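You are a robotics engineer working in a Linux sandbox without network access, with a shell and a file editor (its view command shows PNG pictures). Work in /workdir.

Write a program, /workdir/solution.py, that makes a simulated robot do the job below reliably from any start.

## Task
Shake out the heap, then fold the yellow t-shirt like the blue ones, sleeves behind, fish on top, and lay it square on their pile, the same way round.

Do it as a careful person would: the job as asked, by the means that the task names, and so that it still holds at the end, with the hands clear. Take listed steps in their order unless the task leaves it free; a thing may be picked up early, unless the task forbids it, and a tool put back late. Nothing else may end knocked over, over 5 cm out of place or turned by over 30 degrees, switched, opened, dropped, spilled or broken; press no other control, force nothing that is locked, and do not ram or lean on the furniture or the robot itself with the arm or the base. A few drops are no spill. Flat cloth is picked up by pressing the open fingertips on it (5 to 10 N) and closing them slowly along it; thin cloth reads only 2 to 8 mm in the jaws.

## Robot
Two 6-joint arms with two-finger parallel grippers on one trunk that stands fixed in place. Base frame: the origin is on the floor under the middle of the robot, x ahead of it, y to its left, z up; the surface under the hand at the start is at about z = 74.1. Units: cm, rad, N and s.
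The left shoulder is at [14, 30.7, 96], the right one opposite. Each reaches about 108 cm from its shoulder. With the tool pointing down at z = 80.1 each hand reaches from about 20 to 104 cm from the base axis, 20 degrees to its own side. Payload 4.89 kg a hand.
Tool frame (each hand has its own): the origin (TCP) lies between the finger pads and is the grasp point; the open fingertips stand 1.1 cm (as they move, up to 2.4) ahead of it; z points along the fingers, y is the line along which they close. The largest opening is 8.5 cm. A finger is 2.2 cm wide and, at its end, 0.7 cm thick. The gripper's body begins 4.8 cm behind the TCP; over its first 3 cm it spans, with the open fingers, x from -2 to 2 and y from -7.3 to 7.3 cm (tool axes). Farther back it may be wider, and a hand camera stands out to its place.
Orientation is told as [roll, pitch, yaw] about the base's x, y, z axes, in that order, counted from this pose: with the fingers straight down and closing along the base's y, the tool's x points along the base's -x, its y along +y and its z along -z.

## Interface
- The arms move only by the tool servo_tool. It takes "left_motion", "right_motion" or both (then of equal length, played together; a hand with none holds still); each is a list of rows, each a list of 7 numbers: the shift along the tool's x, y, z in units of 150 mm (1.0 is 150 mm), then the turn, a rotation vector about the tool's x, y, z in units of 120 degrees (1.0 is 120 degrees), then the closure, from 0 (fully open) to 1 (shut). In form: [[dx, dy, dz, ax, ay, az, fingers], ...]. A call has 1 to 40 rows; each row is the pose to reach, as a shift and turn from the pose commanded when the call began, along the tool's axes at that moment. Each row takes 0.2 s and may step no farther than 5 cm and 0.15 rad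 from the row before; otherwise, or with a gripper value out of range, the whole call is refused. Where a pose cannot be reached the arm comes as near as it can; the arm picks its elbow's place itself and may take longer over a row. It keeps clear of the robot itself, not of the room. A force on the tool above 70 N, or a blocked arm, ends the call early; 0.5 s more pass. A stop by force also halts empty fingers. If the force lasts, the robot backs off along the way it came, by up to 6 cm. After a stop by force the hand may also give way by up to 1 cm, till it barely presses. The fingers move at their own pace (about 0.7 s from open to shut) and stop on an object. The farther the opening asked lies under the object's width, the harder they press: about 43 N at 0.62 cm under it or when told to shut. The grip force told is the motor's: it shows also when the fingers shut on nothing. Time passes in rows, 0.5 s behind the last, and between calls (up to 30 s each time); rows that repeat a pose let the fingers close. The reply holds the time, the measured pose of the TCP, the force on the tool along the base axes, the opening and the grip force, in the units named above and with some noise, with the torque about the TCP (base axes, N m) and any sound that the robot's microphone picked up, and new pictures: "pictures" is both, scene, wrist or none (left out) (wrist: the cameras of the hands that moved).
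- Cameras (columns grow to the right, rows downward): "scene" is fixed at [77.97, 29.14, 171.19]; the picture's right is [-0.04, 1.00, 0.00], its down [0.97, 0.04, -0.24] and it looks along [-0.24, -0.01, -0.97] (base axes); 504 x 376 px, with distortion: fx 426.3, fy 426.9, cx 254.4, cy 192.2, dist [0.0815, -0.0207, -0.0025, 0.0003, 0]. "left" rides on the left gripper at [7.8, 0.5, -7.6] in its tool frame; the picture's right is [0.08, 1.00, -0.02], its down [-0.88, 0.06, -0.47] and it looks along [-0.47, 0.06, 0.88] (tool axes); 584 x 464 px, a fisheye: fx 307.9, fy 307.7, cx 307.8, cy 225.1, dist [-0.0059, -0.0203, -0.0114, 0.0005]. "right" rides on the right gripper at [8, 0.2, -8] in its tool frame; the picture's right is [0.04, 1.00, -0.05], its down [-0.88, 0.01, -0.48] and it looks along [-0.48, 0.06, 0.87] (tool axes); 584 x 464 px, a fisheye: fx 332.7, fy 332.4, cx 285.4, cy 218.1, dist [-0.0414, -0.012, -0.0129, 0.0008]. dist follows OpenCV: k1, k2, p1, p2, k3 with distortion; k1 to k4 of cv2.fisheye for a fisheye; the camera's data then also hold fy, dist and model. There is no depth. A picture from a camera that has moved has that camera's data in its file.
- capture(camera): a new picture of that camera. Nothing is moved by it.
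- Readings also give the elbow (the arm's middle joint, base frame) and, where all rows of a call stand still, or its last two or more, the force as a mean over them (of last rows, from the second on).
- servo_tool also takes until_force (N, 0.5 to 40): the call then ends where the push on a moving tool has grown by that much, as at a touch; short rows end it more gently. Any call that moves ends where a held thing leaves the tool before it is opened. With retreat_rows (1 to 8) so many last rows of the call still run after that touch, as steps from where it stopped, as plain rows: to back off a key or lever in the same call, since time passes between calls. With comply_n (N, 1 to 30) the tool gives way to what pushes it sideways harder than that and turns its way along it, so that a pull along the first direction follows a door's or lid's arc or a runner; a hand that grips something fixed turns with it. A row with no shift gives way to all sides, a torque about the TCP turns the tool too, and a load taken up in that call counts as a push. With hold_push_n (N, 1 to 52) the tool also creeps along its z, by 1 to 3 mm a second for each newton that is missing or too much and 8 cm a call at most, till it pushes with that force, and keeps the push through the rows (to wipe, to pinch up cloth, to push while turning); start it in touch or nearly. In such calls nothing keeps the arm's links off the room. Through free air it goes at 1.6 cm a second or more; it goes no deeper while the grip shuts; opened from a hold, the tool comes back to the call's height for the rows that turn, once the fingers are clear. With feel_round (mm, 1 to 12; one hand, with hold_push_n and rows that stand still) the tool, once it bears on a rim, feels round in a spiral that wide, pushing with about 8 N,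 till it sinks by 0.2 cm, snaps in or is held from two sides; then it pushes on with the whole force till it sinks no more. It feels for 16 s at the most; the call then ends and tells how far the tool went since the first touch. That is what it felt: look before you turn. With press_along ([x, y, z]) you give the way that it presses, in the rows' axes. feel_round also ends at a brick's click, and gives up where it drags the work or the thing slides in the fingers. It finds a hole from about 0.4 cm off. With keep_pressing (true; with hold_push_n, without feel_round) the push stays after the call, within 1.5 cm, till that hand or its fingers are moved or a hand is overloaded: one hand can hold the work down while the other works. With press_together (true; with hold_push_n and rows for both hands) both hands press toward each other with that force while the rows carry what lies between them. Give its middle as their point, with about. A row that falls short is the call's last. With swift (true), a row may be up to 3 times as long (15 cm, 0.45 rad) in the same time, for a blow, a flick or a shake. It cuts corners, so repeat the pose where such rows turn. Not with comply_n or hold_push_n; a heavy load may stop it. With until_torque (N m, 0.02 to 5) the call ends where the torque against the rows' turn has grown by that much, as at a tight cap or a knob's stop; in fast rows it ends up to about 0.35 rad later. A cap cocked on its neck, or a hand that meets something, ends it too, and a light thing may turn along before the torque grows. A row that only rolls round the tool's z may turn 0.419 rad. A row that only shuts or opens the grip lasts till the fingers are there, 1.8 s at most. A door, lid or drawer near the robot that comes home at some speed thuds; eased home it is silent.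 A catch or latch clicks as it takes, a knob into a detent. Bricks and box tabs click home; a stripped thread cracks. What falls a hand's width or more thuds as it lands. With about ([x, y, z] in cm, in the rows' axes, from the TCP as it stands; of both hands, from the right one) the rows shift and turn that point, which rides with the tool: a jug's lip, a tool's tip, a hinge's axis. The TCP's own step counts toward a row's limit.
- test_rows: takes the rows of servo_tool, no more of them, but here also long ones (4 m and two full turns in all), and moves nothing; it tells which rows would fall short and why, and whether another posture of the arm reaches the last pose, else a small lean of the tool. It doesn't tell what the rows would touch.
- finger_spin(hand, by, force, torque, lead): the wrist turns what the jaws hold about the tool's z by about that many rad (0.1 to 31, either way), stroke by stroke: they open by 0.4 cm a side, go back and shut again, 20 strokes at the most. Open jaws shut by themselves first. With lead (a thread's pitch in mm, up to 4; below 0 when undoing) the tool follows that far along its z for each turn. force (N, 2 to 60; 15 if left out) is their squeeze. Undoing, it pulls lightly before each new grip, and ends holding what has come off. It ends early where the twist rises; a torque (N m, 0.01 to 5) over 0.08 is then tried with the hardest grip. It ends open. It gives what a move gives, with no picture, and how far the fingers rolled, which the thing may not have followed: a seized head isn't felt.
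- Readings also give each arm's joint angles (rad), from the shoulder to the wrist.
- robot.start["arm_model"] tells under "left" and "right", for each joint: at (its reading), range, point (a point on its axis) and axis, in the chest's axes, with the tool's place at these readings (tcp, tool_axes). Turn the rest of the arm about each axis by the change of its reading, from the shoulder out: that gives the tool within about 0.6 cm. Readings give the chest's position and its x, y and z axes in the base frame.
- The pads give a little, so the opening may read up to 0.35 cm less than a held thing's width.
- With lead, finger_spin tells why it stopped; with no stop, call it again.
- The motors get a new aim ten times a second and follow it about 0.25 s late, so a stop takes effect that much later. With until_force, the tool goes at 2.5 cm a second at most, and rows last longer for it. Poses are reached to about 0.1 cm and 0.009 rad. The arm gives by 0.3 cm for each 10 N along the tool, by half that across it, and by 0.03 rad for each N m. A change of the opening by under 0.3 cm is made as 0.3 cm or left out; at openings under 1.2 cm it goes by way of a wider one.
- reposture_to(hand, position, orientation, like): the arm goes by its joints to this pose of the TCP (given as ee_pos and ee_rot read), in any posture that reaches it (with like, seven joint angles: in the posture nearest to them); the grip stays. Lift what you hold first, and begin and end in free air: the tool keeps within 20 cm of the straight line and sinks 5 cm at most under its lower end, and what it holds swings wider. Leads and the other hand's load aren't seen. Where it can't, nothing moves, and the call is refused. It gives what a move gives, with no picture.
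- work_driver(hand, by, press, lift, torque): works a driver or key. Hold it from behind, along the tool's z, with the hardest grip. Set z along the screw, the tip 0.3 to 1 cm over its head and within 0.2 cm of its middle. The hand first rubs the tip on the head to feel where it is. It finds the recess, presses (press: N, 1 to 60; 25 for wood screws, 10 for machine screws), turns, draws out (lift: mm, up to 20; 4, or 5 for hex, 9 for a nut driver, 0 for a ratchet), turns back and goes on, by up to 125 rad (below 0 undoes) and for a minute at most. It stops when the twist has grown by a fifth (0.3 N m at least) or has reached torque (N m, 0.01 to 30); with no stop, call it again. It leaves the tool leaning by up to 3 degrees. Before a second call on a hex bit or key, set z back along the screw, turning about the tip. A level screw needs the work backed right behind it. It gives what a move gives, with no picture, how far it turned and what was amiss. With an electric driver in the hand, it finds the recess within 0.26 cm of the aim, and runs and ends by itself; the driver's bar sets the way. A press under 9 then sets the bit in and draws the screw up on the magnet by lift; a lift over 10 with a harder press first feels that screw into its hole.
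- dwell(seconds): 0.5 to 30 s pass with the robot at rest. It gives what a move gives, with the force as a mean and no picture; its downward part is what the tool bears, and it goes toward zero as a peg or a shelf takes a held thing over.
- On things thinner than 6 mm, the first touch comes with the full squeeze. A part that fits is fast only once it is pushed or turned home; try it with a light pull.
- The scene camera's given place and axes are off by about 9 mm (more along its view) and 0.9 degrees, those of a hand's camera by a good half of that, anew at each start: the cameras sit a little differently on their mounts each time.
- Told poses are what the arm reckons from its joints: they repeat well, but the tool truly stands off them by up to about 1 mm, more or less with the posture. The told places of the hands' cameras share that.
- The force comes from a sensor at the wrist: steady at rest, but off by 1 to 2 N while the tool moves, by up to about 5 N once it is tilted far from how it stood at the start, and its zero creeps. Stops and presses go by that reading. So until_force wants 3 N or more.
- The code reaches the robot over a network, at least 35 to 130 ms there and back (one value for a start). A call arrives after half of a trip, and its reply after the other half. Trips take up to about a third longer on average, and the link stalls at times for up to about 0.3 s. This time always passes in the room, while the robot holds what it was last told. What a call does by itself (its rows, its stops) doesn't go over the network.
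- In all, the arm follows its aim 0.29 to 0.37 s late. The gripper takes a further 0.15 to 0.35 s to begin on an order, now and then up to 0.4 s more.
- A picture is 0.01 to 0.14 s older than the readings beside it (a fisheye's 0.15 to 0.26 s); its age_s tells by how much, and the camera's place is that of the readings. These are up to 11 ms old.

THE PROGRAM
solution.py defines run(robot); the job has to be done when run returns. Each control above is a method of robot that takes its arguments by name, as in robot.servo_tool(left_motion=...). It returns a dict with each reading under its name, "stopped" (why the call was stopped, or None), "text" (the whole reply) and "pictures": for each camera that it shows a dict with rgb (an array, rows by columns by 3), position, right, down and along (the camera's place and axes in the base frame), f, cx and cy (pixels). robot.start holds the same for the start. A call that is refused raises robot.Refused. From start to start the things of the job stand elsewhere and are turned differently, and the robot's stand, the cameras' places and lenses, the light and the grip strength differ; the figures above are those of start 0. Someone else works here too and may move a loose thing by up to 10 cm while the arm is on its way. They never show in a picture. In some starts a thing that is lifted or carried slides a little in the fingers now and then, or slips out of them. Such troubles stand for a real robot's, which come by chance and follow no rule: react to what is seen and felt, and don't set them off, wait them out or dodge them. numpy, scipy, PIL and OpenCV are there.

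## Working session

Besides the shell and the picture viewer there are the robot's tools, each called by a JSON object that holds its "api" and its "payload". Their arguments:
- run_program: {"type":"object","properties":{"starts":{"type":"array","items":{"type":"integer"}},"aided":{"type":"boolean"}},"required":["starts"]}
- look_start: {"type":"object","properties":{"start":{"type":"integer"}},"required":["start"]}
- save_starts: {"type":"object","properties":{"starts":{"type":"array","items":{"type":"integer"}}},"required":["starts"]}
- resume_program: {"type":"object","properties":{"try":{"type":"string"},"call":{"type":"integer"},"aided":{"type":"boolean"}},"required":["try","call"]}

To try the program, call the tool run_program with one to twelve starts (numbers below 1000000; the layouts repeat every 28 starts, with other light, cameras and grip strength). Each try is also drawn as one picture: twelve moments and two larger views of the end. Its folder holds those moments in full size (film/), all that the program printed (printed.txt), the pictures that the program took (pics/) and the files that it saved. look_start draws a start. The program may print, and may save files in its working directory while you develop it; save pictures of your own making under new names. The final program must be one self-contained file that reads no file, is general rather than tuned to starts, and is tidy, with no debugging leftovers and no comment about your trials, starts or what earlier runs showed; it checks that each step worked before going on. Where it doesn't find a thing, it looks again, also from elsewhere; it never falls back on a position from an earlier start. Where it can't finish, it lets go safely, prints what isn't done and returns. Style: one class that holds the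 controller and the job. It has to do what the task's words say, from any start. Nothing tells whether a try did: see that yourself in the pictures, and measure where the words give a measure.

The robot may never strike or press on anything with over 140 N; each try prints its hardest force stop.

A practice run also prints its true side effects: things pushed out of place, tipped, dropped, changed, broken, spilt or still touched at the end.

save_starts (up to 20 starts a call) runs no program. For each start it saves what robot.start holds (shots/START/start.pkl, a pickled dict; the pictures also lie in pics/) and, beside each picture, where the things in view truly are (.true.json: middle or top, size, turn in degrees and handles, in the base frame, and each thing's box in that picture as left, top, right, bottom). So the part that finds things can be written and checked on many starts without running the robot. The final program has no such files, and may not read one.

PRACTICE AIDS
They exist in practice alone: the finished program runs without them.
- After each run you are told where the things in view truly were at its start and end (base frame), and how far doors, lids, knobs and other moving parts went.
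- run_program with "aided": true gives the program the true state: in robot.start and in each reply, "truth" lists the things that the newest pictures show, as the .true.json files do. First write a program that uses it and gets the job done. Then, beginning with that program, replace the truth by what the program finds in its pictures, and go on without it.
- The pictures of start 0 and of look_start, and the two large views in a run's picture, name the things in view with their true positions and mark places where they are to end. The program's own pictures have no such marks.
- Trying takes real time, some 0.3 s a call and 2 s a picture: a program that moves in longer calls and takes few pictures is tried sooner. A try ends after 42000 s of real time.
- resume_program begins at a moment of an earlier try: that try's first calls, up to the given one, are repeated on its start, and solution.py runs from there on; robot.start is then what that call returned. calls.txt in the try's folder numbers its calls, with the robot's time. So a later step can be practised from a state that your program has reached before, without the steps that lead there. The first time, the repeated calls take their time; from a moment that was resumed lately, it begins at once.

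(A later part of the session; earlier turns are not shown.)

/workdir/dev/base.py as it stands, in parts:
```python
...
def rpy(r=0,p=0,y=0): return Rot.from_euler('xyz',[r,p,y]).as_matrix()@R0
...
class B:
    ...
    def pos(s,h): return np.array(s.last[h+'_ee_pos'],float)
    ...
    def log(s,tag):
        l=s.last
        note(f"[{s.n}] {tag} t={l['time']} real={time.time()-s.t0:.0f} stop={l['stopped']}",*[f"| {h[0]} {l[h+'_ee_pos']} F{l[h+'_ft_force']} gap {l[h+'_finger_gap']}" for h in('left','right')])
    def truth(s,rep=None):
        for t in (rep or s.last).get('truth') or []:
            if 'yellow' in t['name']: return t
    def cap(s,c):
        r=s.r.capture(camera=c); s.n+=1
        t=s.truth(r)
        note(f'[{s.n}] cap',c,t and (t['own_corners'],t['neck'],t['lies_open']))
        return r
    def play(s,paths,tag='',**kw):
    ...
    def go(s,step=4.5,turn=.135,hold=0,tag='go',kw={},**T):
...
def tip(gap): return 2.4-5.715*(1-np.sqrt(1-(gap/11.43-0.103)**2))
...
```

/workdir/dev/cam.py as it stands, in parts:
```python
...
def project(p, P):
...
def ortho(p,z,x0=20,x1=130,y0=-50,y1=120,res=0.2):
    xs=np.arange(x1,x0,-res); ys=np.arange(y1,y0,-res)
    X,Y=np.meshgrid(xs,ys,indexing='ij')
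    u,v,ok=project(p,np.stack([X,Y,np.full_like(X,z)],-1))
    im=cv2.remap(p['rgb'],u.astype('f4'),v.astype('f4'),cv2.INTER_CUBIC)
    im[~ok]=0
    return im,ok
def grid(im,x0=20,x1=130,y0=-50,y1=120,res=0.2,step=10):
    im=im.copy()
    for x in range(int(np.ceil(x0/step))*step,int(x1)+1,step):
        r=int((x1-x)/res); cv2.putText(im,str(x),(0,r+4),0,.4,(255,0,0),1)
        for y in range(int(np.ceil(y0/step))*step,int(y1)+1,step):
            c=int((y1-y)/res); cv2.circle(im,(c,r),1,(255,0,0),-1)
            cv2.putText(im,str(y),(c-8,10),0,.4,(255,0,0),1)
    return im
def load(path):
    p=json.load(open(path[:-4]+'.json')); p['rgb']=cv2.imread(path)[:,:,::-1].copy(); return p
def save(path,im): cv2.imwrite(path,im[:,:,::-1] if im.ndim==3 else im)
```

{"api": "run_program", "payload": {"starts": [0,1,2,3,4,5,6,7,8,9,10,11], "aided": true}}

```text
start 0: the program ran to its end; ended at 66 s after 27 calls; force stops 0; side effects: none; picture: runs/006_start0/film.png
truly, at the start (base frame, cm): yellow t-shirt middle [72.0, 29.4, 76.9], its own corners (two of the hem, then the upper outer ends) [[82.2, 30.1, 74.3], [78.3, 23.7, 74.3], [75.3, 19.5, 75.5], [69.3, 35.0, 74.2]], the middle of its top edge [68.4, 25.2, 76.1], 21% lying open; folded blue t-shirt middle [71.6, 5.4, 77.2], turned -90.0 degrees; folded blue t-shirt middle [72.6, 5.6, 75.1], turned -93.0 degrees
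truly, at the end (base frame, cm): yellow t-shirt middle [57.0, 49.0, 75.1], its own corners (two of the hem, then the upper outer ends) [[73.2, 34.3, 74.3], [75.6, 61.9, 75.4], [50.5, 73.3, 76.0], [50.1, 27.0, 74.2]], the middle of its top edge [45.4, 50.8, 74.5], 68% lying open

start 1: the program ran to its end; ended at 35 s after 17 calls; force stops 0; side effects: fish tee is still touched; picture: runs/006_start1/film.png
truly, at the start (base frame, cm): yellow t-shirt middle [70.8, 39.5, 75.8], its own corners (two of the hem, then the upper outer ends) [[70.2, 34.2, 73.4], [68.3, 39.6, 73.3], [69.4, 47.6, 73.2], [78.0, 31.9, 73.2]], the middle of its top edge [70.6, 43.3, 76.4], 21% lying open; folded blue t-shirt middle [58.2, 0.9, 76.2], turned -101.0 degrees; folded blue t-shirt middle [59.2, 0.6, 74.1], turned -104.0 degrees
truly, at the end (base frame, cm): yellow t-shirt middle [68.1, 22.7, 116.2], its own corners (two of the hem, then the upper outer ends) [[66.3, 20.6, 139.1], [66.8, 16.4, 116.5], [63.8, 26.3, 94.1], [70.4, 13.3, 112.0]], the middle of its top edge [68.3, 25.1, 101.1], 13% lying open; folded blue t-shirt middle [58.2, 0.9, 76.2], turned -101.0 degrees; folded blue t-shirt middle [59.2, 0.6, 74.1], turned -104.0 degrees

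start 2: the program ran to its end; ended at 63 s after 26 calls; force stops 0; side effects: fish tee on the floor; picture: runs/006_start2/film.png
truly, at the start (base frame, cm): yellow t-shirt middle [75.1, 14.9, 77.4], its own corners (two of the hem, then the upper outer ends) [[68.4, 16.4, 74.2], [73.9, 15.2, 74.2], [75.9, 5.2, 74.1], [71.1, 24.2, 74.6]], the middle of its top edge [83.9, 12.5, 74.2], 20% lying open; folded blue t-shirt middle [62.3, -20.4, 77.1], turned -114.0 degrees; folded blue t-shirt middle [63.2, -20.8, 75.0], turned -116.0 degrees
truly, at the end (base frame, cm): folded blue t-shirt middle [62.3, -20.4, 77.1], turned -114.0 degrees; folded blue t-shirt middle [63.2, -20.8, 75.0], turned -116.0 degrees

start 3: the program ran to its end; ended at 32 s after 17 calls; force stops 0; side effects: fish tee is still touched; picture: runs/006_start3/film.png
truly, at the start (base frame, cm): yellow t-shirt middle [69.4, 39.6, 76.4], its own corners (two of the hem, then the upper outer ends) [[68.0, 45.5, 73.4], [69.7, 40.3, 73.4], [69.1, 35.5, 73.3], [62.9, 46.1, 73.3]], the middle of its top edge [70.2, 32.4, 74.3], 21% lying open; folded blue t-shirt middle [63.0, 10.6, 76.3], turned -108.0 degrees; folded blue t-shirt middle [63.9, 11.2, 74.2], turned -111.0 degrees
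truly, at the end (base frame, cm): yellow t-shirt middle [68.5, 22.2, 122.2], its own corners (two of the hem, then the upper outer ends) [[64.1, 26.8, 99.5], [71.4, 23.3, 114.3], [66.8, 20.9, 139.4], [74.1, 19.4, 107.0]], the middle of its top edge [72.0, 25.1, 129.8], 13% lying open; folded blue t-shirt middle [63.0, 10.6, 76.3], turned -108.0 degrees; folded blue t-shirt middle [63.9, 11.2, 74.2], turned -111.0 degrees

start 4: the program ran to its end; ended at 60 s after 26 calls; force stops 0; side effects: none; picture: runs/006_start4/film.png
truly, at the start (base frame, cm): yellow t-shirt middle [70.5, 37.9, 77.6], its own corners (two of the hem, then the upper outer ends) [[63.8, 34.7, 74.7], [69.4, 33.3, 74.7], [74.8, 28.7, 74.6], [63.2, 44.4, 75.1]], the middle of its top edge [79.9, 37.6, 74.7], 19% lying open; folded blue t-shirt middle [70.6, -1.6, 77.7], turned -88.0 degrees; folded blue t-shirt middle [71.6, -1.4, 75.5], turned -91.0 degrees
truly, at the end (base frame, cm): yellow t-shirt middle [54.9, 43.7, 75.3], its own corners (two of the hem, then the upper outer ends) [[69.0, 27.5, 74.9], [73.6, 56.4, 74.7], [50.7, 69.0, 75.5], [52.9, 23.5, 75.4]], the middle of its top edge [54.8, 45.1, 75.4], 62% lying open; folded blue t-shirt middle [70.6, -1.6, 77.7], turned -88.0 degrees

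start 5: the program ran to its end; ended at 34 s after 17 calls; force stops 0; side effects: fish tee is still touched; picture: runs/006_start5/film.png
truly, at the start (base frame, cm): yellow t-shirt middle [64.8, 42.2, 77.1], its own corners (two of the hem, then the upper outer ends) [[65.0, 46.1, 73.9], [67.2, 40.7, 73.9], [67.4, 32.6, 73.8], [58.7, 45.1, 73.8]], the middle of its top edge [65.4, 38.5, 79.1], 18% lying open; folded blue t-shirt middle [60.8, 12.6, 76.9], turned -75.0 degrees; folded blue t-shirt middle [61.8, 13.6, 74.7], turned -78.0 degrees
truly, at the end (base frame, cm): yellow t-shirt middle [68.3, 22.5, 120.9], its own corners (two of the hem, then the upper outer ends) [[67.0, 21.1, 139.9], [64.8, 18.1, 122.7], [73.0, 27.0, 99.5], [68.9, 29.2, 114.5]], the middle of its top edge [71.8, 19.5, 104.4], 10% lying open; folded blue t-shirt middle [60.8, 12.6, 76.9], turned -75.0 degrees; folded blue t-shirt middle [61.8, 13.6, 74.7], turned -78.0 degrees

start 6: the program ran to its end; ended at 33 s after 17 calls; force stops 0; side effects: fish tee is still touched; picture: runs/006_start6/film.png
truly, at the start (base frame, cm): yellow t-shirt middle [74.4, 38.0, 77.9], its own corners (two of the hem, then the upper outer ends) [[79.9, 43.7, 74.9], [74.0, 39.2, 79.3], [75.5, 50.0, 75.2], [78.1, 30.8, 75.3]], the middle of its top edge [66.0, 43.8, 75.0], 19% lying open; folded blue t-shirt middle [63.9, 3.6, 77.9], turned -105.0 degrees; folded blue t-shirt middle [64.8, 3.3, 75.8], turned -107.0 degrees
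truly, at the end (base frame, cm): yellow t-shirt middle [68.3, 22.8, 115.4], its own corners (two of the hem, then the upper outer ends) [[69.9, 17.4, 110.5], [71.3, 28.3, 93.8], [66.8, 23.5, 94.8], [68.8, 22.4, 140.0]], the middle of its top edge [62.0, 15.0, 117.0], 13% lying open; folded blue t-shirt middle [63.9, 3.6, 77.9], turned -105.0 degrees; folded blue t-shirt middle [64.8, 3.3, 75.8], turned -107.0 degrees

start 7: the program ran to its end; ended at 32 s after 17 calls; force stops 0; side effects: fish tee is still touched; picture: runs/006_start7/film.png
truly, at the start (base frame, cm): yellow t-shirt middle [80.9, 24.4, 77.0], its own corners (two of the hem, then the upper outer ends) [[76.6, 19.6, 74.4], [80.0, 24.7, 74.4], [82.2, 34.2, 74.4], [85.7, 20.5, 74.4]], the middle of its top edge [81.2, 31.2, 77.6], 21% lying open; folded blue t-shirt middle [71.8, -11.5, 77.4], turned -109.0 degrees; folded blue t-shirt middle [72.7, -12.0, 75.3], turned -112.0 degrees
truly, at the end (base frame, cm): yellow t-shirt middle [68.7, 22.2, 121.8], its own corners (two of the hem, then the upper outer ends) [[66.3, 20.5, 140.6], [62.7, 21.1, 119.1], [70.3, 27.8, 99.3], [70.5, 13.5, 119.8]], the middle of its top edge [68.9, 24.0, 107.9], 14% lying open

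start 8: the program ran to its end; ended at 34 s after 17 calls; force stops 0; side effects: fish tee is still touched; picture: runs/006_start8/film.png
truly, at the start (base frame, cm): yellow t-shirt middle [73.2, 27.6, 76.6], its own corners (two of the hem, then the upper outer ends) [[81.7, 25.0, 73.8], [76.2, 26.7, 73.7], [73.5, 37.0, 73.7], [81.1, 19.4, 74.2]], the middle of its top edge [65.5, 28.8, 73.7], 20% lying open; folded blue t-shirt middle [67.0, -2.4, 76.7], turned -76.0 degrees; folded blue t-shirt middle [68.0, -1.3, 74.6], turned -79.0 degrees
truly, at the end (base frame, cm): yellow t-shirt middle [68.9, 21.6, 118.9], its own corners (two of the hem, then the upper outer ends) [[65.9, 22.4, 96.1], [66.6, 16.8, 113.1], [65.7, 19.9, 140.0], [69.9, 17.5, 98.7]], the middle of its top edge [64.2, 22.3, 121.5], 9% lying open

start 9: the program ran to its end; ended at 58 s after 26 calls; force stops 0; side effects: none; picture: runs/006_start9/film.png
truly, at the start (base frame, cm): yellow t-shirt middle [73.7, 24.2, 77.7], its own corners (two of the hem, then the upper outer ends) [[71.4, 19.4, 75.2], [70.8, 25.4, 75.1], [74.3, 33.5, 75.1], [79.1, 20.5, 75.1]], the middle of its top edge [77.8, 30.7, 77.2], 20% lying open; folded blue t-shirt middle [68.5, -13.4, 78.1], turned -70.0 degrees; folded blue t-shirt middle [69.3, -12.9, 76.0], turned -73.0 degrees
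truly, at the end (base frame, cm): yellow t-shirt middle [67.5, 17.8, 75.9], its own corners (two of the hem, then the upper outer ends) [[50.0, 5.9, 75.2], [50.2, 30.6, 76.1], [82.9, 33.5, 75.1], [70.3, 7.8, 75.1]], the middle of its top edge [81.0, 13.7, 75.1], 70% lying open; folded blue t-shirt middle [68.5, -13.4, 78.1], turned -70.0 degrees; folded blue t-shirt middle [69.3, -12.9, 76.0], turned -73.0 degrees

start 10: the program ran to its end; ended at 30 s after 17 calls; force stops 0; side effects: fish tee is still touched; picture: runs/006_start10/film.png
truly, at the start (base frame, cm): yellow t-shirt middle [77.4, 26.9, 76.2], its own corners (two of the hem, then the upper outer ends) [[81.1, 24.3, 73.2], [80.1, 29.8, 73.3], [79.2, 38.6, 74.5], [86.4, 25.4, 74.5]], the middle of its top edge [71.7, 30.1, 77.8], 17% lying open; folded blue t-shirt middle [68.3, -2.5, 76.2], turned -127.0 degrees; folded blue t-shirt middle [69.3, -2.3, 74.1], turned -130.0 degrees
truly, at the end (base frame, cm): yellow t-shirt middle [67.8, 22.7, 120.2], its own corners (two of the hem, then the upper outer ends) [[66.9, 20.9, 139.1], [70.8, 19.2, 119.3], [60.6, 20.6, 97.8], [70.7, 22.1, 114.6]], the middle of its top edge [66.1, 29.4, 105.8], 10% lying open

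start 11: the program ran to its end; ended at 32 s after 17 calls; force stops 0; side effects: fish tee is still touched; picture: runs/006_start11/film.png
truly, at the start (base frame, cm): yellow t-shirt middle [66.0, 38.8, 77.6], its own corners (two of the hem, then the upper outer ends) [[65.7, 34.9, 74.4], [63.7, 40.3, 74.4], [63.5, 48.4, 74.3], [72.0, 35.8, 74.3]], the middle of its top edge [65.4, 42.5, 79.6], 18% lying open; folded blue t-shirt middle [67.6, 5.8, 77.3], turned -111.0 degrees; folded blue t-shirt middle [68.4, 6.3, 75.2], turned -114.0 degrees
truly, at the end (base frame, cm): yellow t-shirt middle [68.7, 22.2, 118.9], its own corners (two of the hem, then the upper outer ends) [[65.7, 19.6, 140.3], [67.2, 15.4, 116.4], [67.5, 24.2, 95.8], [73.4, 19.3, 114.9]], the middle of its top edge [71.4, 18.7, 104.3], 9% lying open; folded blue t-shirt middle [67.6, 5.8, 77.3], turned -111.0 degrees
```

```bash
cd /workdir; ls runs/006_start0; cat runs/006_start0/log.txt | cut -c1-220; grep -E "take|missed|width" runs/006_*/log.txt | cut -c1-90; for f in runs/006_*/log.txt; do grep real= $f | tail -1 | cut -c1-40; done
```

```text
calls.txt
film
film.png
log.txt
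pics
printed.txt
solution.py
[1] go t=3.9 real=3 stop=None | l [71.99, 29.32, 90.14] F[0.0, 1.0, 0.0] gap 5.44 | r [53.66, -13.83, 104.1] F[-3.7, -0.8, -0.4] gap 8.51
[2] down t=5.4 real=26 stop=None | l [72.03, 29.44, 79.92] F[-0.1, 0.5, 0.7] gap 5.44 | r [53.66, -13.84, 104.1] F[-3.2, -0.5, 0.1] gap 8.51
[3] grip t=11.1 real=203 stop=None | l [72.02, 29.43, 79.89] F[-0.1, 0.3, 0.5] gap 0.67 | r [53.66, -13.84, 104.1] F[-3.4, -0.5, -0.2] gap 8.51
[4] lift t=14.4 real=293 stop=None | l [65.78, 20.13, 132.04] F[1.5, 1.4, 1.2] gap 0.67 | r [53.7, -13.82, 104.08] F[-4.6, -0.3, -0.3] gap 8.51
[5] cap right ([[77.6, 15.6, 123.4], [72.6, 12.9, 124.6], [70.6, 11.7, 123.3], [69.8, 21.1, 105.8]], [63.0, 15.3, 121.8], 0.15)
[6] go t=16.4 real=343 stop=None | l [65.81, 20.16, 132.05] F[0.9, 0.9, 1.2] gap 0.67 | r [38.7, 7.3, 104.26] F[-2.8, 0.1, -0.8] gap 8.51
[7] cap right ([[77.4, 15.4, 123.4], [72.5, 12.9, 124.6], [70.5, 11.7, 123.4], [70.0, 20.7, 105.7]], [63.1, 15.1, 122.0], 0.15)
take 3 [ 70.   20.7 107.2]
[8] reach t=20.0 real=432 stop=None | l [65.81, 20.13, 132.09] F[1.3, 1.0, 1.6] gap 0.67 | r [70.11, 20.69, 107.19] F[-4.5, -1.5, -1.9] gap 6.72
[9] grip t=22.7 real=507 stop=None | l [65.81, 20.14, 132.08] F[1.2, 0.8, 1.8] gap 0.67 | r [70.12, 20.68, 107.19] F[-4.7, -1.1, -1.9] gap 0.16
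[10] level t=24.5 real=579 stop=None | l [70.05, 26.88, 122.14] F[0.3, 0.5, 2.7] gap 0.67 | r [61.87, 13.08, 122.06] F[-2.2, -1.3, 0.1] gap 0.16
[11] grip t=26.2 real=630 stop=None | l [70.07, 26.88, 122.13] F[0.7, 0.6, 2.7] gap 8.48 | r [61.9, 13.1, 122.07] F[-2.4, -1.4, -0.5] gap 0.16
[12] swap t=29.3 real=700 stop=None | l [46.46, 47.89, 102.19] F[2.9, 1.3, 5.0] gap 8.48 | r [66.01, 20.03, 142.13] F[-3.3, -1.1, 0.0] gap 0.16
[13] cap left ([[60.2, 24.3, 115.1], [70.8, 18.7, 97.5], [66.9, 24.8, 97.6], [66.8, 21.3, 139.3]], [64.0, 26.7, 118.8], 0.14)
[14] go t=31.1 real=734 stop=None | l [43.84, 32.97, 102.08] F[2.6, 1.1, 3.9] gap 8.48 | r [66.01, 20.0, 142.11] F[-3.1, 0.3, -0.6] gap 0.16
[15] cap left ([[59.6, 22.9, 115.1], [70.5, 17.6, 97.6], [66.5, 23.7, 97.6], [66.8, 21.2, 139.3]], [63.8, 26.1, 118.7], 0.14)
take 2 [66.5 23.7 98.8] -43.264295411071515
[16] reach t=33.2 real=774 stop=None | l [66.49, 23.68, 98.87] F[3.4, 1.6, 4.7] gap 5.09 | r [66.01, 19.98, 142.13] F[-2.5, -0.9, -0.6] gap 0.16
[17] grip t=35.1 real=811 stop=None | l [66.49, 23.7, 98.85] F[2.8, 1.6, 4.7] gap 0.19 | r [66.01, 20.02, 142.11] F[-3.3, -1.3, -0.7] gap 0.16
[18] spread t=39.1 real=861 stop=None | l [72.03, 61.34, 124.1] F[0.4, 0.2, 2.2] gap 0.19 | r [71.94, 25.39, 124.09] F[-1.5, -0.8, 0.1] gap 0.16
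[19] stretch t=46.5 real=951 stop=None | l [71.88, 77.34, 123.93] F[0.9, -2.0, 2.0] gap 0.19 | r [71.94, 25.44, 124.07] F[-2.3, 1.6, -0.1] gap 0.16
[20] stretch t=47.5 real=962 stop=None | l [71.81, 77.62, 123.83] F[0.7, -2.3, 1.6] gap 0.19 | r [71.96, 25.46, 124.06] F[-2.4, 1.8, -0.1] gap 0.16
width 52.16072277106598 {'name': 'yellow t-shirt', 'centre': [73.3, 50.3, 114.7], 'corners': [[71.8, 77.7, 121.4], [72.0, 25.5, 124.8], [76.4, 29.9, 118.9], [71.8, 77.7, 121.4]], 'top_z': 125.7, 'own_corners': [[73.7, 35
[21] shake t=52.1 real=1004 stop=None | l [71.77, 76.77, 123.8] F[0.4, -2.0, 1.5] gap 0.19 | r [71.98, 25.48, 124.06] F[-2.8, 0.8, -0.2] gap 0.16
[22] lay t=56.3 real=1040 stop=None | l [50.04, 76.77, 77.98] F[0.6, -1.0, 2.3] gap 0.19 | r [50.14, 25.42, 79.09] F[-0.9, 0.2, 0.2] gap 0.16
[23] away t=60.9 real=1054 stop=None | l [67.89, 47.32, 116.22] F[-0.9, -0.8, 0.0] gap 8.51 | r [50.07, -20.09, 104.0] F[-1.0, -1.0, -1.4] gap 8.51
[24] cap left ([[73.2, 34.3, 74.3], [75.6, 61.9, 75.4], [50.5, 73.3, 76.0], [50.1, 27.0, 74.2]], [45.4, 50.8, 74.5], 0.68)
[25] cap scene ([[73.2, 34.3, 74.3], [75.6, 61.9, 75.4], [50.5, 73.3, 76.0], [50.1, 27.0, 74.2]], [45.4, 50.8, 74.5], 0.68)
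[26] go t=65.4 real=1058 stop=None | l [67.9, 47.3, 116.15] F[-0.2, -0.1, -0.8] gap 8.51 | r [70.01, -24.81, 114.05] F[-5.2, -0.2, -1.6] gap 8.51
[27] cap right ([[73.2, 34.3, 74.3], [75.6, 61.9, 75.4], [50.5, 73.3, 76.0], [50.1, 27.0, 74.2]], [45.4, 50.8, 74.5], 0.68)
runs/006_start0/log.txt:take 3 [ 70.   20.7 107.2]
runs/006_start0/log.txt:take 2 [66.5 23.7 98.8] -43.264295411071515
runs/006_start0/log.txt:width 52.16072277106598 {'name': 'yellow t-shirt', 'centre': [73.3
runs/006_start1/log.txt:take 0 [ 69.   13.8 108.6]
runs/006_start1/log.txt:take 1 [ 66.1  16.7 117.7] 15.0
runs/006_start1/log.txt:missed
runs/006_start10/log.txt:take 0 [ 76.9  21.7 107.9]
runs/006_start10/log.txt:take 1 [ 70.9  19.2 120.5] 15.0
runs/006_start10/log.txt:missed
runs/006_start11/log.txt:take 0 [ 67.8  13.9 101.3]
runs/006_start11/log.txt:take 1 [ 67.2  15.4 117.6] 15.0
runs/006_start11/log.txt:missed
runs/006_start2/log.txt:take 3 [ 60.2  22.6 107.4]
runs/006_start2/log.txt:take 2 [66.9 23.6 99.5] -60.0
runs/006_start2/log.txt:width 49.96010908715073 {'name': 'yellow t-shirt', 'centre': [72.9
runs/006_start3/log.txt:take 2 [ 69.8  18.3 113.2]
runs/006_start3/log.txt:take 3 [ 73.8  19.4 108.2] 15.0
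runs/006_start3/log.txt:missed
runs/006_start4/log.txt:take 3 [ 61.8  22.9 106.5]
runs/006_start4/log.txt:take 2 [ 70.2  27.5 100.2] -60.0
runs/006_start4/log.txt:width 50.58003954130522 {'name': 'yellow t-shirt', 'centre': [72.5
runs/006_start5/log.txt:take 0 [69.5 24.5 99.2]
runs/006_start5/log.txt:take 1 [ 64.9  18.  123.9] 15.0
runs/006_start5/log.txt:missed
runs/006_start6/log.txt:take 3 [ 75.2  12.  107.3]
runs/006_start6/log.txt:take 2 [66.7 23.4 96. ] -23.62937773065687
runs/006_start6/log.txt:missed
runs/006_start7/log.txt:take 0 [ 69.   17.  106.4]
runs/006_start7/log.txt:take 1 [ 62.7  20.7 120.4] 15.0
runs/006_start7/log.txt:missed
runs/006_start8/log.txt:take 2 [ 63.5  21.8 103.5]
runs/006_start8/log.txt:take 3 [69.3 17.2 99.9] 15.0
runs/006_start8/log.txt:missed
runs/006_start9/log.txt:take 0 [ 67.9  13.2 105.1]
runs/006_start9/log.txt:take 1 [ 64.1  17.  119.9] 15.0
runs/006_start9/log.txt:width 33.48011051355715 {'name': 'yellow t-shirt', 'centre': [74.0
[26] go t=65.4 real=1058 stop=None | l [
[17] grip t=35.1 real=817 stop=None | l 
[17] grip t=30.1 real=720 stop=None | l 
[17] grip t=32.2 real=672 stop=None | l 
[25] go t=63.2 real=1156 stop=None | l [
[17] grip t=31.7 real=792 stop=None | l 
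[25] go t=59.9 real=1035 stop=None | l [
[17] grip t=33.3 real=731 stop=None | l 
[17] grip t=33.3 real=719 stop=None | l 
[17] grip t=31.9 real=700 stop=None | l 
[17] grip t=33.9 real=788 stop=None | l 
[25] go t=57.5 real=973 stop=None | l [6
```

```bash
cd /workdir; ls runs/006_start0/pics/*.png | xargs -n1 basename | tr '\n' ' '; grep width runs/006_*/log.txt | sed 's/.*own_corners//' ; cat > dev/m.py <<'E'
import sys,glob; sys.path.insert(0,'dev')
from cam import *
rows=[]
for s,y in [(0,50),(4,45),(9,20)]:
    f=sorted(glob.glob(f'runs/006_start{s}/pics/*left.png'))[-1]
    kw=dict(x0=35,x1=90,y0=y-33,y1=y+33,res=.11)
    c,_=ortho(load(f),75,**kw)
    f=sorted(glob.glob(f'runs/006_start{s}/pics/*scene.png'))[-1]
    d,_=ortho(load(f),75,**kw)
    rows.append(np.vstack([grid(c,**kw),grid(d,**kw)]))
save('v/a.png',np.hstack(rows))
def side(p,W,z0,z1,w=16,res=.12):
    d=np.array(W)-np.array(p['position'])[:2]; d/=np.linalg.norm(d); r=np.array([d[1],-d[0]])
    S,Zz=np.meshgrid(np.arange(-w,w,res),np.arange(z1,z0,-res))
    u,v,ok=project(p,np.stack([W[0]+S*r[0],W[1]+S*r[1],Zz],-1))
    im=cv2.remap(p['rgb'],u.astype('f4'),v.astype('f4'),cv2.INTER_CUBIC); im[~ok]=0; return im
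ims=[]
for s in range(12):
    f=sorted(glob.glob(f'runs/006_start{s}/pics/*left.png'))[1]
    ims.append(side(load(f),(68,22),88,146))
save('v/b.png',np.vstack([np.hstack(ims[:6]),np.hstack(ims[6:])]))
E
python3 dev/m.py
```

```text
000_left.png 000_right.png 000_scene.png 007_right.png 010_right.png 012_right.png 018_left.png 020_left.png 022_left.png 025_left.png 025_scene.png 026_left.png 026_scene.png 031_left.png 032_scene.png 034_right.png ': [[73.7, 35.4, 97.4], [74.3, 61.8, 93.6], [72.2, 77.0, 121.8], [72.5, 27.9, 121.1]], 'lies_open': 0.22, 'neck': [67.1, 52.6, 118.7]}
': [[76.0, 26.2, 108.4], [72.6, 50.5, 120.5], [72.4, 49.4, 121.5], [71.9, -0.3, 122.7]], 'lies_open': 0.2, 'neck': [73.8, 24.9, 117.0]}
': [[70.7, 28.3, 96.8], [72.5, 56.8, 94.3], [72.2, 69.2, 123.3], [71.6, 18.0, 123.4]], 'lies_open': 0.13, 'neck': [74.3, 43.9, 118.6]}
': [[71.6, 6.6, 122.6], [72.6, 38.6, 122.9], [77.2, 33.8, 88.9], [72.2, 6.6, 97.3]], 'lies_open': 0.12, 'neck': [72.5, 15.3, 88.1]}
```

View /workdir/v/a.png

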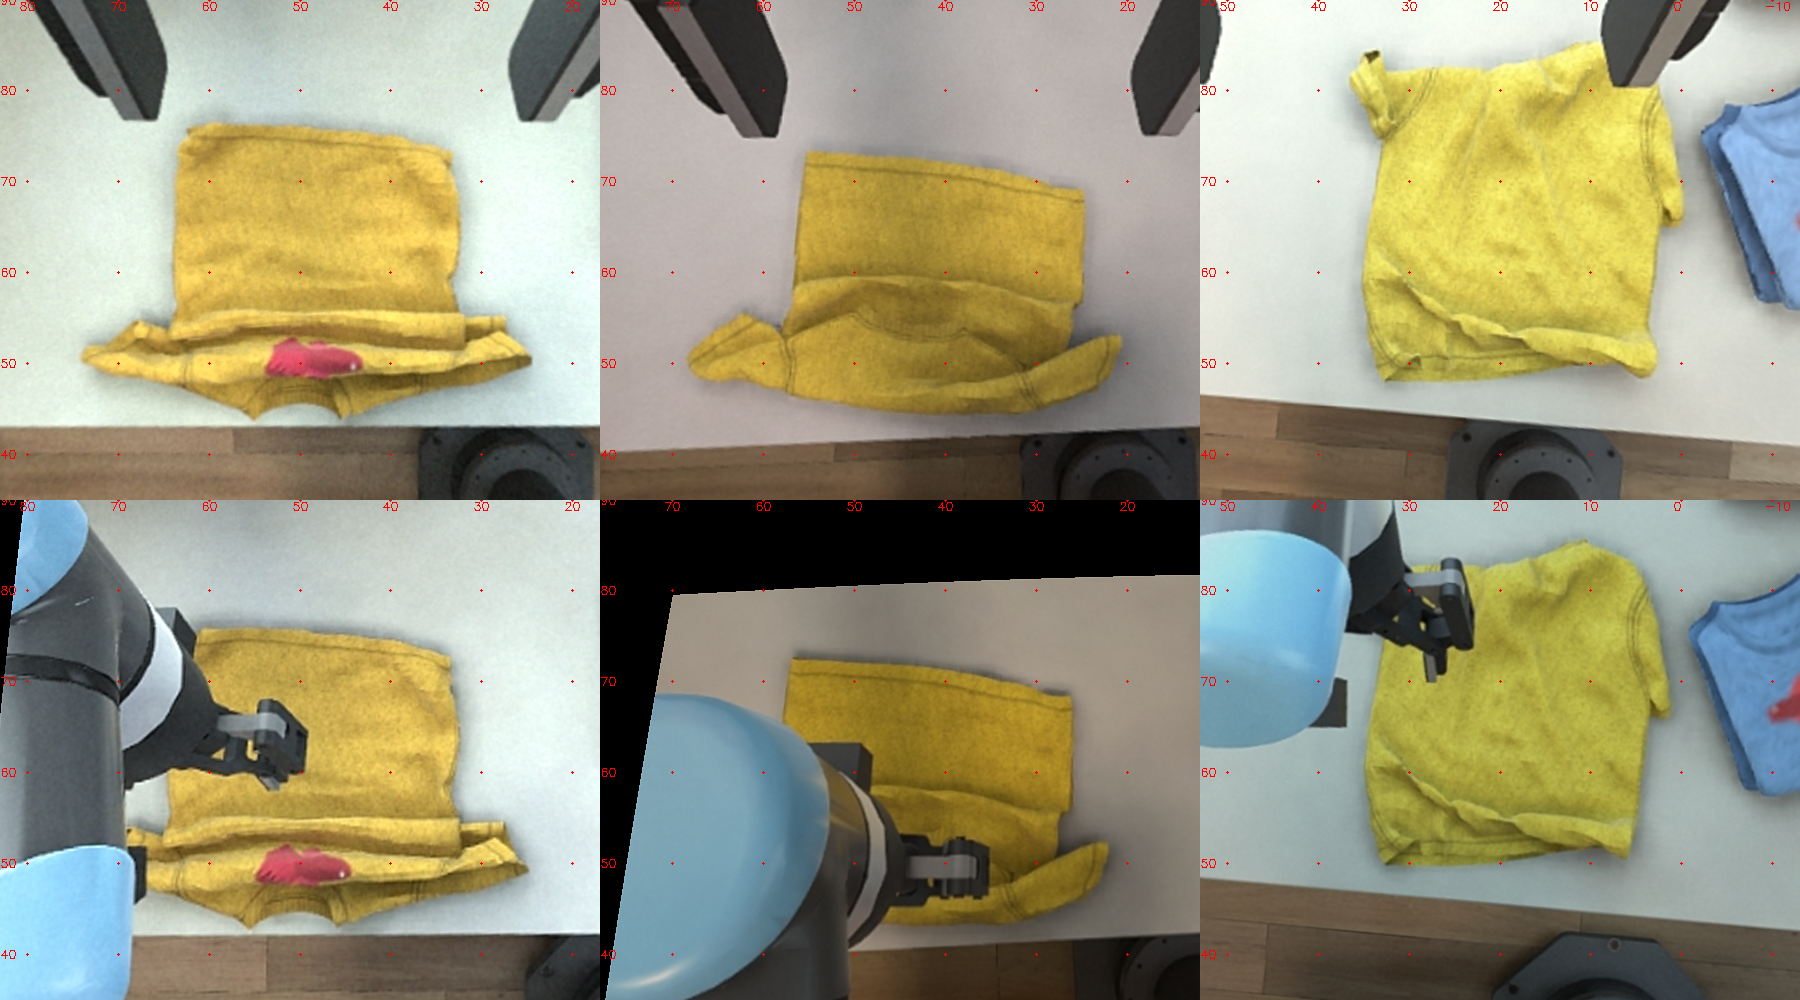

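View /workdir/v/b.png

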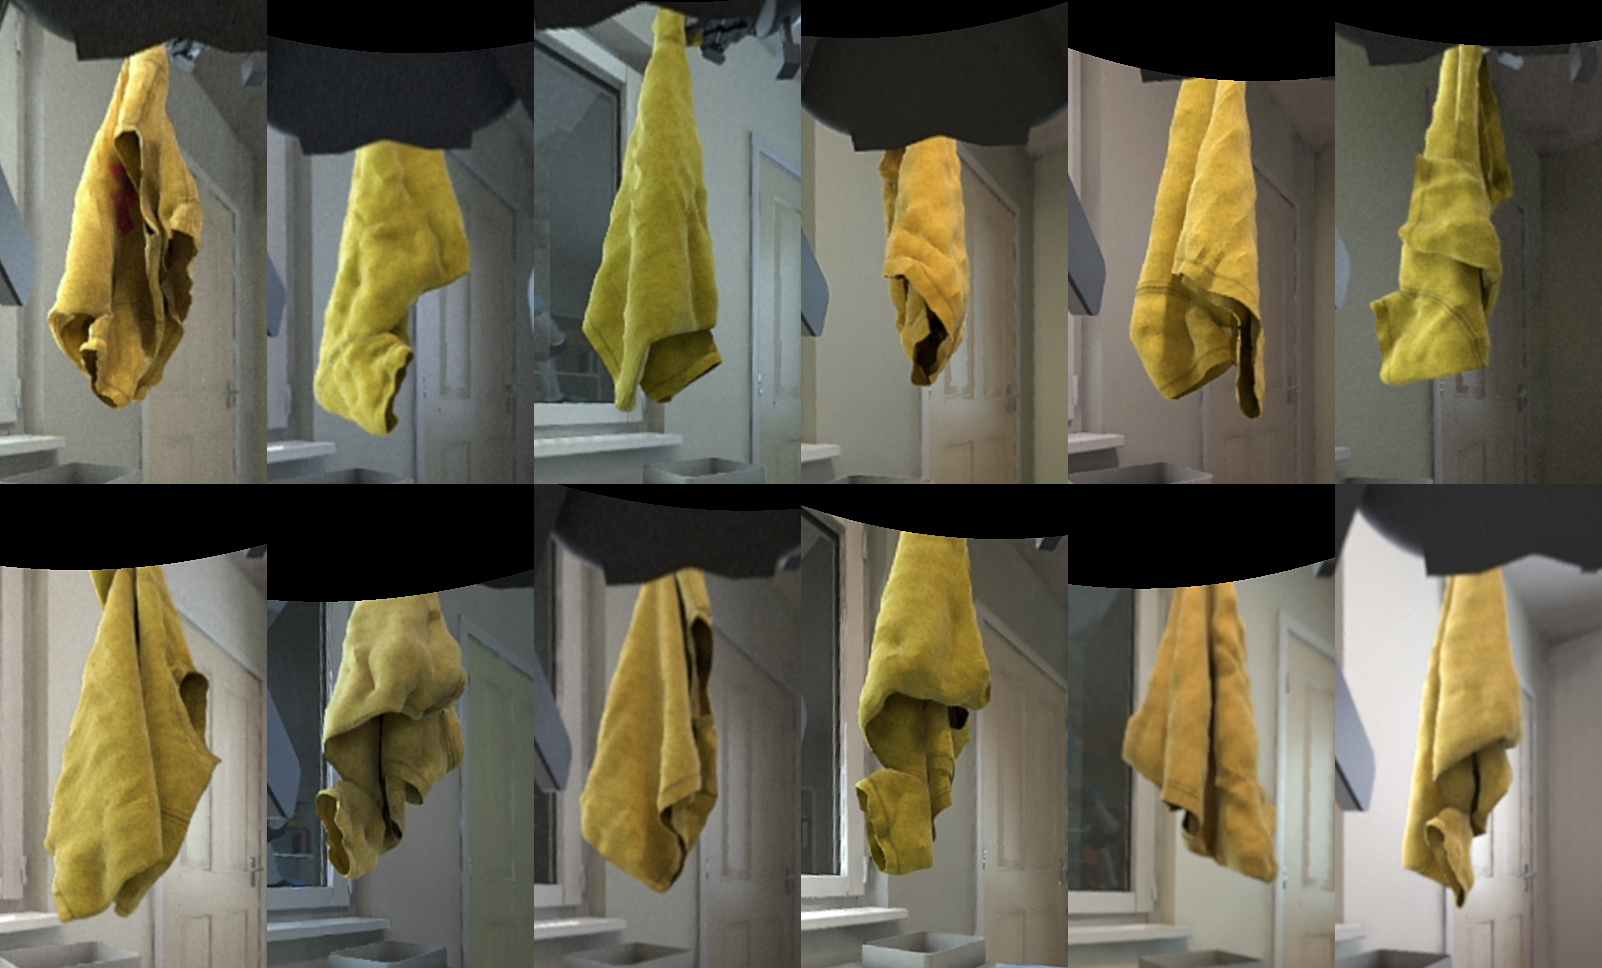

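```bash
cd /workdir; cat > dev/m.py <<'E'
import sys,glob; sys.path.insert(0,'dev')
from cam import *
out=[]
for s in range(28):
    d=pickle.load(open(f'shots/{s}/start.pkl','rb')); t=json.load(open(f'shots/{s}/pics/000_scene.true.json'))['things']
    zt=t[1]['centre'][2]-3.1; c=np.array(t[0]['centre']); pc=np.array(t[1]['centre']); yaw=np.radians(t[1]['yaw']+90)
    u=np.array([np.cos(yaw),np.sin(yaw),0])
    for cam in ['right','left']:
        p=d['pictures'][cam]
        def col(P,r):
            g=np.random.RandomState(0).uniform(-r,r,(200,3))*[1,1,0]+P; U,V,ok=project(p,g)
            if ok.sum()<50: return np.full(3,np.nan)
            return np.median(p['rgb'][V[ok].astype(int),U[ok].astype(int)],0)
        tb=col([pc[0]-15,pc[1]+10,zt] if cam=='right' else [62,p['position'][1]+5,zt],3)
        vals=[col(c+[0,0,3],3),col(pc-7*u+[0,0,1],2),col(pc-1.5*u+[0,0,1],1),col([p['position'][0]-20,p['position'][1],0],4)]
        f=lambda v:np.round([np.log(v[0]/v[1]),np.log(v[1]/v[2])],2)
        if s<14: print(s,cam[0],tb,*[f((v+4)/tb) for v in vals])
E
python3 dev/m.py; python3 -c "
import cv2,numpy as np
a=[cv2.imread('/workdir/runs/006_start0/pics/'+n) for n in ['034_right.png','012_right.png','025_left.png']]
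cv2.imwrite('/workdir/v/a.png',np.hstack([x[::-1,::-1] for x in a]))"
```

```text
0 r [245. 246. 237.] [0.23 0.64] [-0.33 -0.15] [ 0.9  -0.45] [0.19 0.13]
0 l [200. 216. 211.] [0.29 0.69] [-0.28 -0.14] [ 0.75 -0.32] [0.21 0.18]
1 r [180. 191. 192.] [0.19 0.91] [-0.41 -0.22] [ 0.91 -0.35] [0.11 0.1 ]
1 l [188. 204. 227.] [-0.02  0.08] [-0.25 -0.21] [ 0.63 -0.2 ] [0.24 0.31]
2 r [200. 207. 202.] [0.09 0.71] [-0.24 -0.23] [ 0.78 -0.05] [0.12 0.16]
2 l [199. 219. 222.] [0.14 1.04] [nan nan] [nan nan] [0.21 0.25]
3 r [227. 218. 201.] [0.19 0.79] [-0.3  -0.23] [ 0.92 -0.37] [0.26 0.17]
3 l [193.5 197.  183. ] [0.32 1.02] [-0.26 -0.19] [ 0.72 -0.36] [0.39 0.28]
4 r [203. 209. 192.] [0.13 0.83] [-0.26 -0.22] [ 0.7  -0.17] [0.12 0.19]
4 l [165. 162. 161.] [0.12 0.1 ] [nan nan] [ 0.55 -0.13] [0.16 0.23]
5 r [188. 208. 190.] [0.11 0.97] [-0.23 -0.28] [ 0.72 -0.05] [0.22 0.21]
5 l [219. 227. 226.] [0.05 0.05] [-0.21 -0.23] [ 0.58 -0.06] [0.27 0.21]
6 r [194.  194.5 205. ] [0.11 0.75] [-0.25 -0.25] [ 0.82 -0.08] [0.2  0.34]
6 l [250.5 251.  246. ] [0.12 0.77] [-0.16 -0.22] [ 0.57 -0.08] [0.26 0.44]
7 r [214. 203. 184.] [0.02 0.08] [-0.28 -0.17] [ 0.68 -0.32] [0.26 0.29]
7 l [162. 184. 199.] [0.05 0.12] [nan nan] [nan nan] [0.3  0.29]
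8 r [195.  200.5 203. ] [0.17 0.6 ] [-0.27 -0.15] [ 0.77 -0.3 ] [0.19 0.2 ]
8 l [216. 222. 228.] [0.05 0.06] [nan nan] [nan nan] [0.25 0.32]
9 r [220.  217.5 207. ] [0.13 0.88] [-0.23 -0.27] [ 0.81 -0.09] [0.17 0.18]
9 l [249. 255. 250.] [0.16 0.9 ] [nan nan] [ 0.55 -0.04] [0.21 0.24]
10 r [158. 160. 153.] [0.09 0.56] [-0.27 -0.22] [ 0.76 -0.24] [0.01 0.  ]
10 l [144. 151. 150.] [0.21 0.64] [-0.1 -0.1] [ 0.38 -0.16] [0.32 0.3 ]
11 r [196. 204. 192.] [0.17 0.6 ] [-0.28 -0.18] [ 0.75 -0.29] [0.16 0.27]
11 l [209. 208. 216.] [0.16 0.64] [-0.16 -0.16] [ 0.43 -0.14] [0.01 0.01]
12 r [212. 213. 196.] [0.16 0.57] [-0.24 -0.23] [ 0.77 -0.1 ] [-0.02 -0.06]
12 l [150. 148. 146.] [0.17 1.01] [-0.22 -0.2 ] [ 0.76 -0.05] [0.22 0.21]
13 r [214. 208. 208.] [0.16 0.69] [-0.28 -0.23] [ 0.85 -0.2 ] [0.22 0.23]
13 l [162. 181. 192.] [0.03 0.02] [-0.11 -0.2 ] [ 0.29 -0.15] [0.31 0.33]
```

View /workdir/v/a.png

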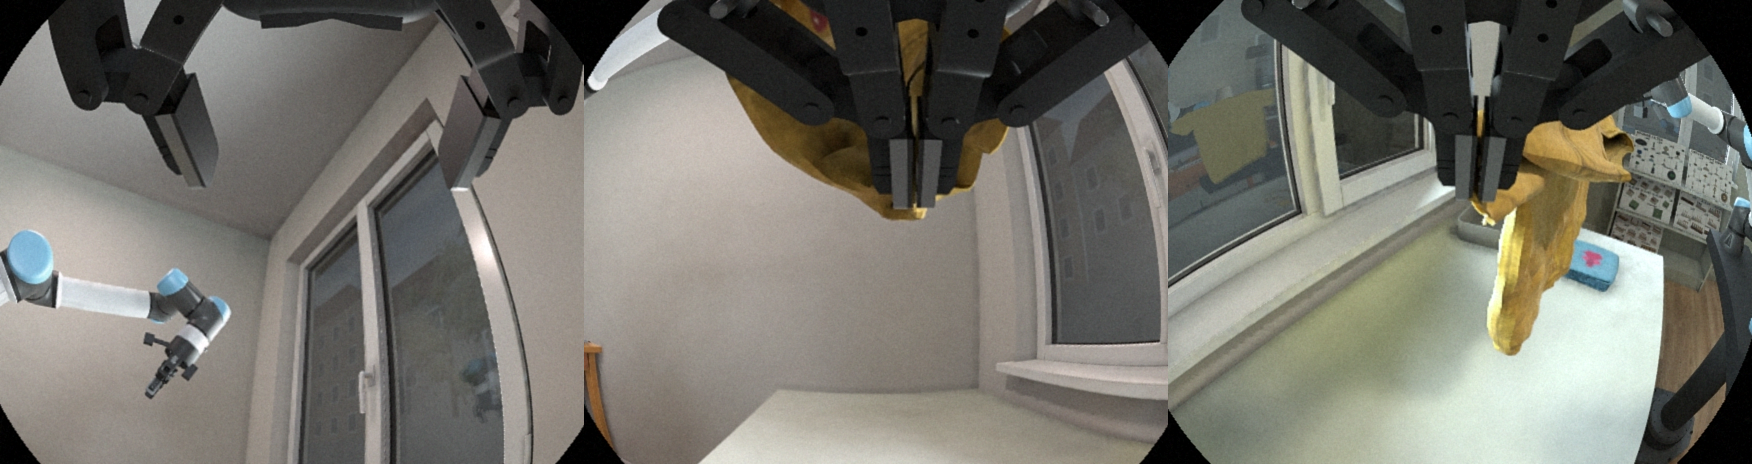

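```bash
cd /workdir; cat >> dev/base.py <<'E'
def tl(tilt,az): return rpy(0,-np.radians(tilt),np.radians(az))
def dr(az): return np.array([np.cos(np.radians(az)),np.sin(np.radians(az)),0])
Z=np.array([0,0,1.])
def unit(v): v=np.array(v,float); return v/np.linalg.norm(v)
def P3(p,z): return np.array([p[0],p[1],z],float)
def jaws(d,near=0):
    y=np.arctan2(d[1],d[0])-np.pi/2; near=np.radians(near)
    return rpy(0,0,(y-near+np.pi/2)%np.pi-np.pi/2+near)
def lean(R,d,deg): return Rot.from_rotvec(np.radians(deg)*np.cross(Z,unit(P3(d,0)))).as_matrix()@R
def pinch(b,zt,T,gap=4,dz=.15,pics='none'):
    z=zt+tip(gap)+dz; g=1-gap/8.5
    b.go(**{h:[(P3(p,z+10),R,g),(P3(p,z+2),),(P3(p,z+.5),),(P3(p,z),)] for h,(p,R) in T.items()},tag='down')
    b.go(**{h:[(P3(p,zt+dz+tip(gap*(1-i/5))),R,g+(1-g)*i/5) for i in range(1,6)] for h,(p,R) in T.items()},tag='close',kw=dict(pictures=pics))
def look(b,zt,c,**k):
    b.go(left=[(b.pos('left')+Z*8,),([c[0],c[1],zt+42],rpy(0,.25,0),0)],tag='look',**k); return b.truth(b.cap('left'))
E
cat > dev/e4.py <<'E'
def run(robot):
    b=B(robot); zt=75.0
    b.go(right=([70,-5,zt+25],tl(0,60),0))
    RL=jaws([1,0],-60); RR=jaws([1,-.3],60)
    pinch(b,zt,{'left':([80.3,27.5],RL),'right':([82,8],RR)},pics='wrist')
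    RL=tl(0,-90); RR=tl(0,90)
    RL1=lean(RL,[-1,.3],25); RR1=lean(RR,[-1,-.5],30)
    b.go(left=[([75,28,zt+20],RL1),([62,30,zt+48],)],right=[([76,8,zt+20],RR1),([62,9,zt+48],)],tag='lift',kw=dict(pictures='both'))
    pl,pr=b.pos('left'),b.pos('right')
    D=[np.array([dx,0,0]) for dx in [8,8,-6,-6,8,8,0,-8]]
    b.play({'left':[(pl+d,RL1,1) for d in D],'right':[(pr+d,RR1,1) for d in D]},'shake',swift=True)
    b.go(left=[([47,30,zt+42],),([56,30,zt+27],),([76,30,zt+8],),([85,30,zt+4],lean(RL,[-1,0],0)),([87,30,zt+3.2],)],right=[([47,9,zt+42],),([56,9,zt+27],),([76,9,zt+8],),([85,9,zt+4],lean(RR,[-1,-1],20)),([87,9,zt+3.4],)],tag='lay')
    b.go(**{h:[(b.pos(h)+[.3*i,0,.1*i],None,.5) for i in range(1,6)]+[(b.pos(h)+[3,0,3],),(b.pos(h)+[0,0,10],)] for h in ('left','right')},tag='open')
    b.go(right=([50,-20,zt+30],tl(0,40),0))
    look(b,zt,[68,20])
E
cat dev/base.py dev/e4.py > solution.py
```

```text
(no output)
```

{"api": "resume_program", "payload": {"try": "runs/006_start9", "call": 26, "aided": true}}

```text
start 9: the program ran to its end; ended at 95 s after 10 calls; force stops 0; side effects: none; picture: runs/007_start9/film.png
truly, at the start (base frame, cm): yellow t-shirt middle [73.7, 24.2, 77.7], its own corners (two of the hem, then the upper outer ends) [[71.4, 19.4, 75.2], [70.8, 25.4, 75.1], [74.3, 33.5, 75.1], [79.1, 20.5, 75.1]], the middle of its top edge [77.8, 30.7, 77.2], 20% lying open; folded blue t-shirt middle [68.5, -13.4, 78.1], turned -70.0 degrees; folded blue t-shirt middle [69.3, -12.9, 76.0], turned -73.0 degrees
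truly, at the end (base frame, cm): yellow t-shirt middle [74.0, 20.2, 75.8], its own corners (two of the hem, then the upper outer ends) [[52.4, 13.6, 75.2], [58.2, 37.0, 76.0], [87.6, 36.7, 75.1], [74.7, 2.3, 77.3]], the middle of its top edge [86.4, 15.4, 75.1], 75% lying open; folded blue t-shirt middle [68.5, -13.4, 78.1], turned -70.0 degrees; folded blue t-shirt middle [69.3, -12.9, 76.0], turned -73.0 degrees
```

```bash
cd /workdir; ls -d runs/007*; cat runs/007*/log.txt | cut -c1-200; ls runs/007*/pics/*.png
```

```text
runs/007_start9
[1] go t=61.8 real=2 stop=None | l [68.0, 28.54, 117.06] F[-0.4, -1.4, -1.0] gap 8.51 | r [69.96, -5.03, 100.03] F[0.1, -0.6, -0.4] gap 8.51
[2] down t=65.7 real=10 stop=None | l [80.25, 27.74, 77.55] F[0.1, 0.5, 4.9] gap 4.0 | r [82.11, 7.99, 77.51] F[0.7, -0.6, 0.8] gap 4.05
[3] close t=73.8 real=107 stop=None | l [80.28, 27.41, 77.68] F[-2.2, 0.5, 8.5] gap 0.53 | r [82.0, 7.97, 77.6] F[0.7, -0.2, 1.9] gap 0.23
[4] lift t=77.1 real=143 stop=None | l [61.84, 29.87, 122.6] F[0.3, 0.7, 0.5] gap 0.32 | r [61.92, 9.11, 122.88] F[-0.7, 0.1, -0.1] gap 0.23
[5] shake t=80.3 real=175 stop=None | l [54.11, 29.86, 122.6] F[0.4, 0.9, 0.8] gap 0.32 | r [54.08, 9.09, 122.8] F[-0.6, 0.9, -0.4] gap 0.23
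[6] lay t=85.7 real=230 stop=None | l [86.82, 29.87, 78.1] F[0.0, 0.3, 0.7] gap 0.32 | r [86.91, 9.06, 78.42] F[0.2, -0.1, 0.5] gap 0.23
[7] open t=88.1 real=246 stop=None | l [86.8, 29.9, 88.15] F[-0.3, -0.2, 0.1] gap 4.23 | r [86.92, 9.02, 88.47] F[-0.5, 0.1, -0.2] gap 4.23
[8] go t=91.2 real=248 stop=None | l [86.84, 29.89, 88.03] F[-0.1, 0.0, -0.4] gap 4.23 | r [49.98, -20.09, 104.82] F[-0.5, -0.8, -0.5] gap 8.49
[9] look t=94.7 real=251 stop=None | l [67.92, 19.92, 116.98] F[0.1, -0.4, -0.7] gap 8.51 | r [50.0, -20.09, 104.86] F[-0.5, -0.5, -1.2] gap 8.49
[10] cap left ([[52.4, 13.6, 75.2], [58.2, 37.0, 76.0], [87.6, 36.7, 75.1], [74.7, 2.3, 77.3]], [86.4, 15.4, 75.1], 0.75)
runs/007_start9/pics/036_right.png
runs/007_start9/pics/040_left.png
runs/007_start9/pics/040_right.png
runs/007_start9/pics/042_left.png
runs/007_start9/pics/042_right.png
runs/007_start9/pics/042_scene.png
runs/007_start9/pics/050_left.png
```

```bash
cd /workdir; cat > dev/show.py <<'E'
# usage: show.py out x y half z files...   (ortho views, 3 a row; prefix r: for the raw picture)
import sys,glob; sys.path.insert(0,'dev')
from cam import *
out=sys.argv[1]; x,y,h,z=map(float,sys.argv[2:6]); ims=[]; N=450
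for f in sys.argv[6:]:
    if f.startswith('r:'):
        a=load(f[2:])['rgb']; H,W=a.shape[:2]; im=cv2.resize(a[:,(W-H)//2:(W+H)//2],(N,N))
    else:
        kw=dict(x0=x-h,x1=x+h,y0=y-h,y1=y+h,res=2*h/N); im=grid(ortho(load(f),z,**kw)[0],**kw)[:N,:N].copy()
    cv2.putText(im,f.split('/')[-3][4:]+' '+f.split('/')[-1][:5],(25,N-8),0,.5,(0,0,255),1); ims.append(im)
n=min(4,len(ims))
while len(ims)%n: ims.append(ims[0]*0)
save(out,np.vstack([np.hstack(ims[i:i+n]) for i in range(0,len(ims),n)]))
E
P=runs/007_start9/pics; python3 dev/show.py v/a.png 72 20 27 75.5 r:$P/040_left.png r:$P/040_right.png r:$P/042_scene.png $P/050_left.png
```

```text
(no output)
```

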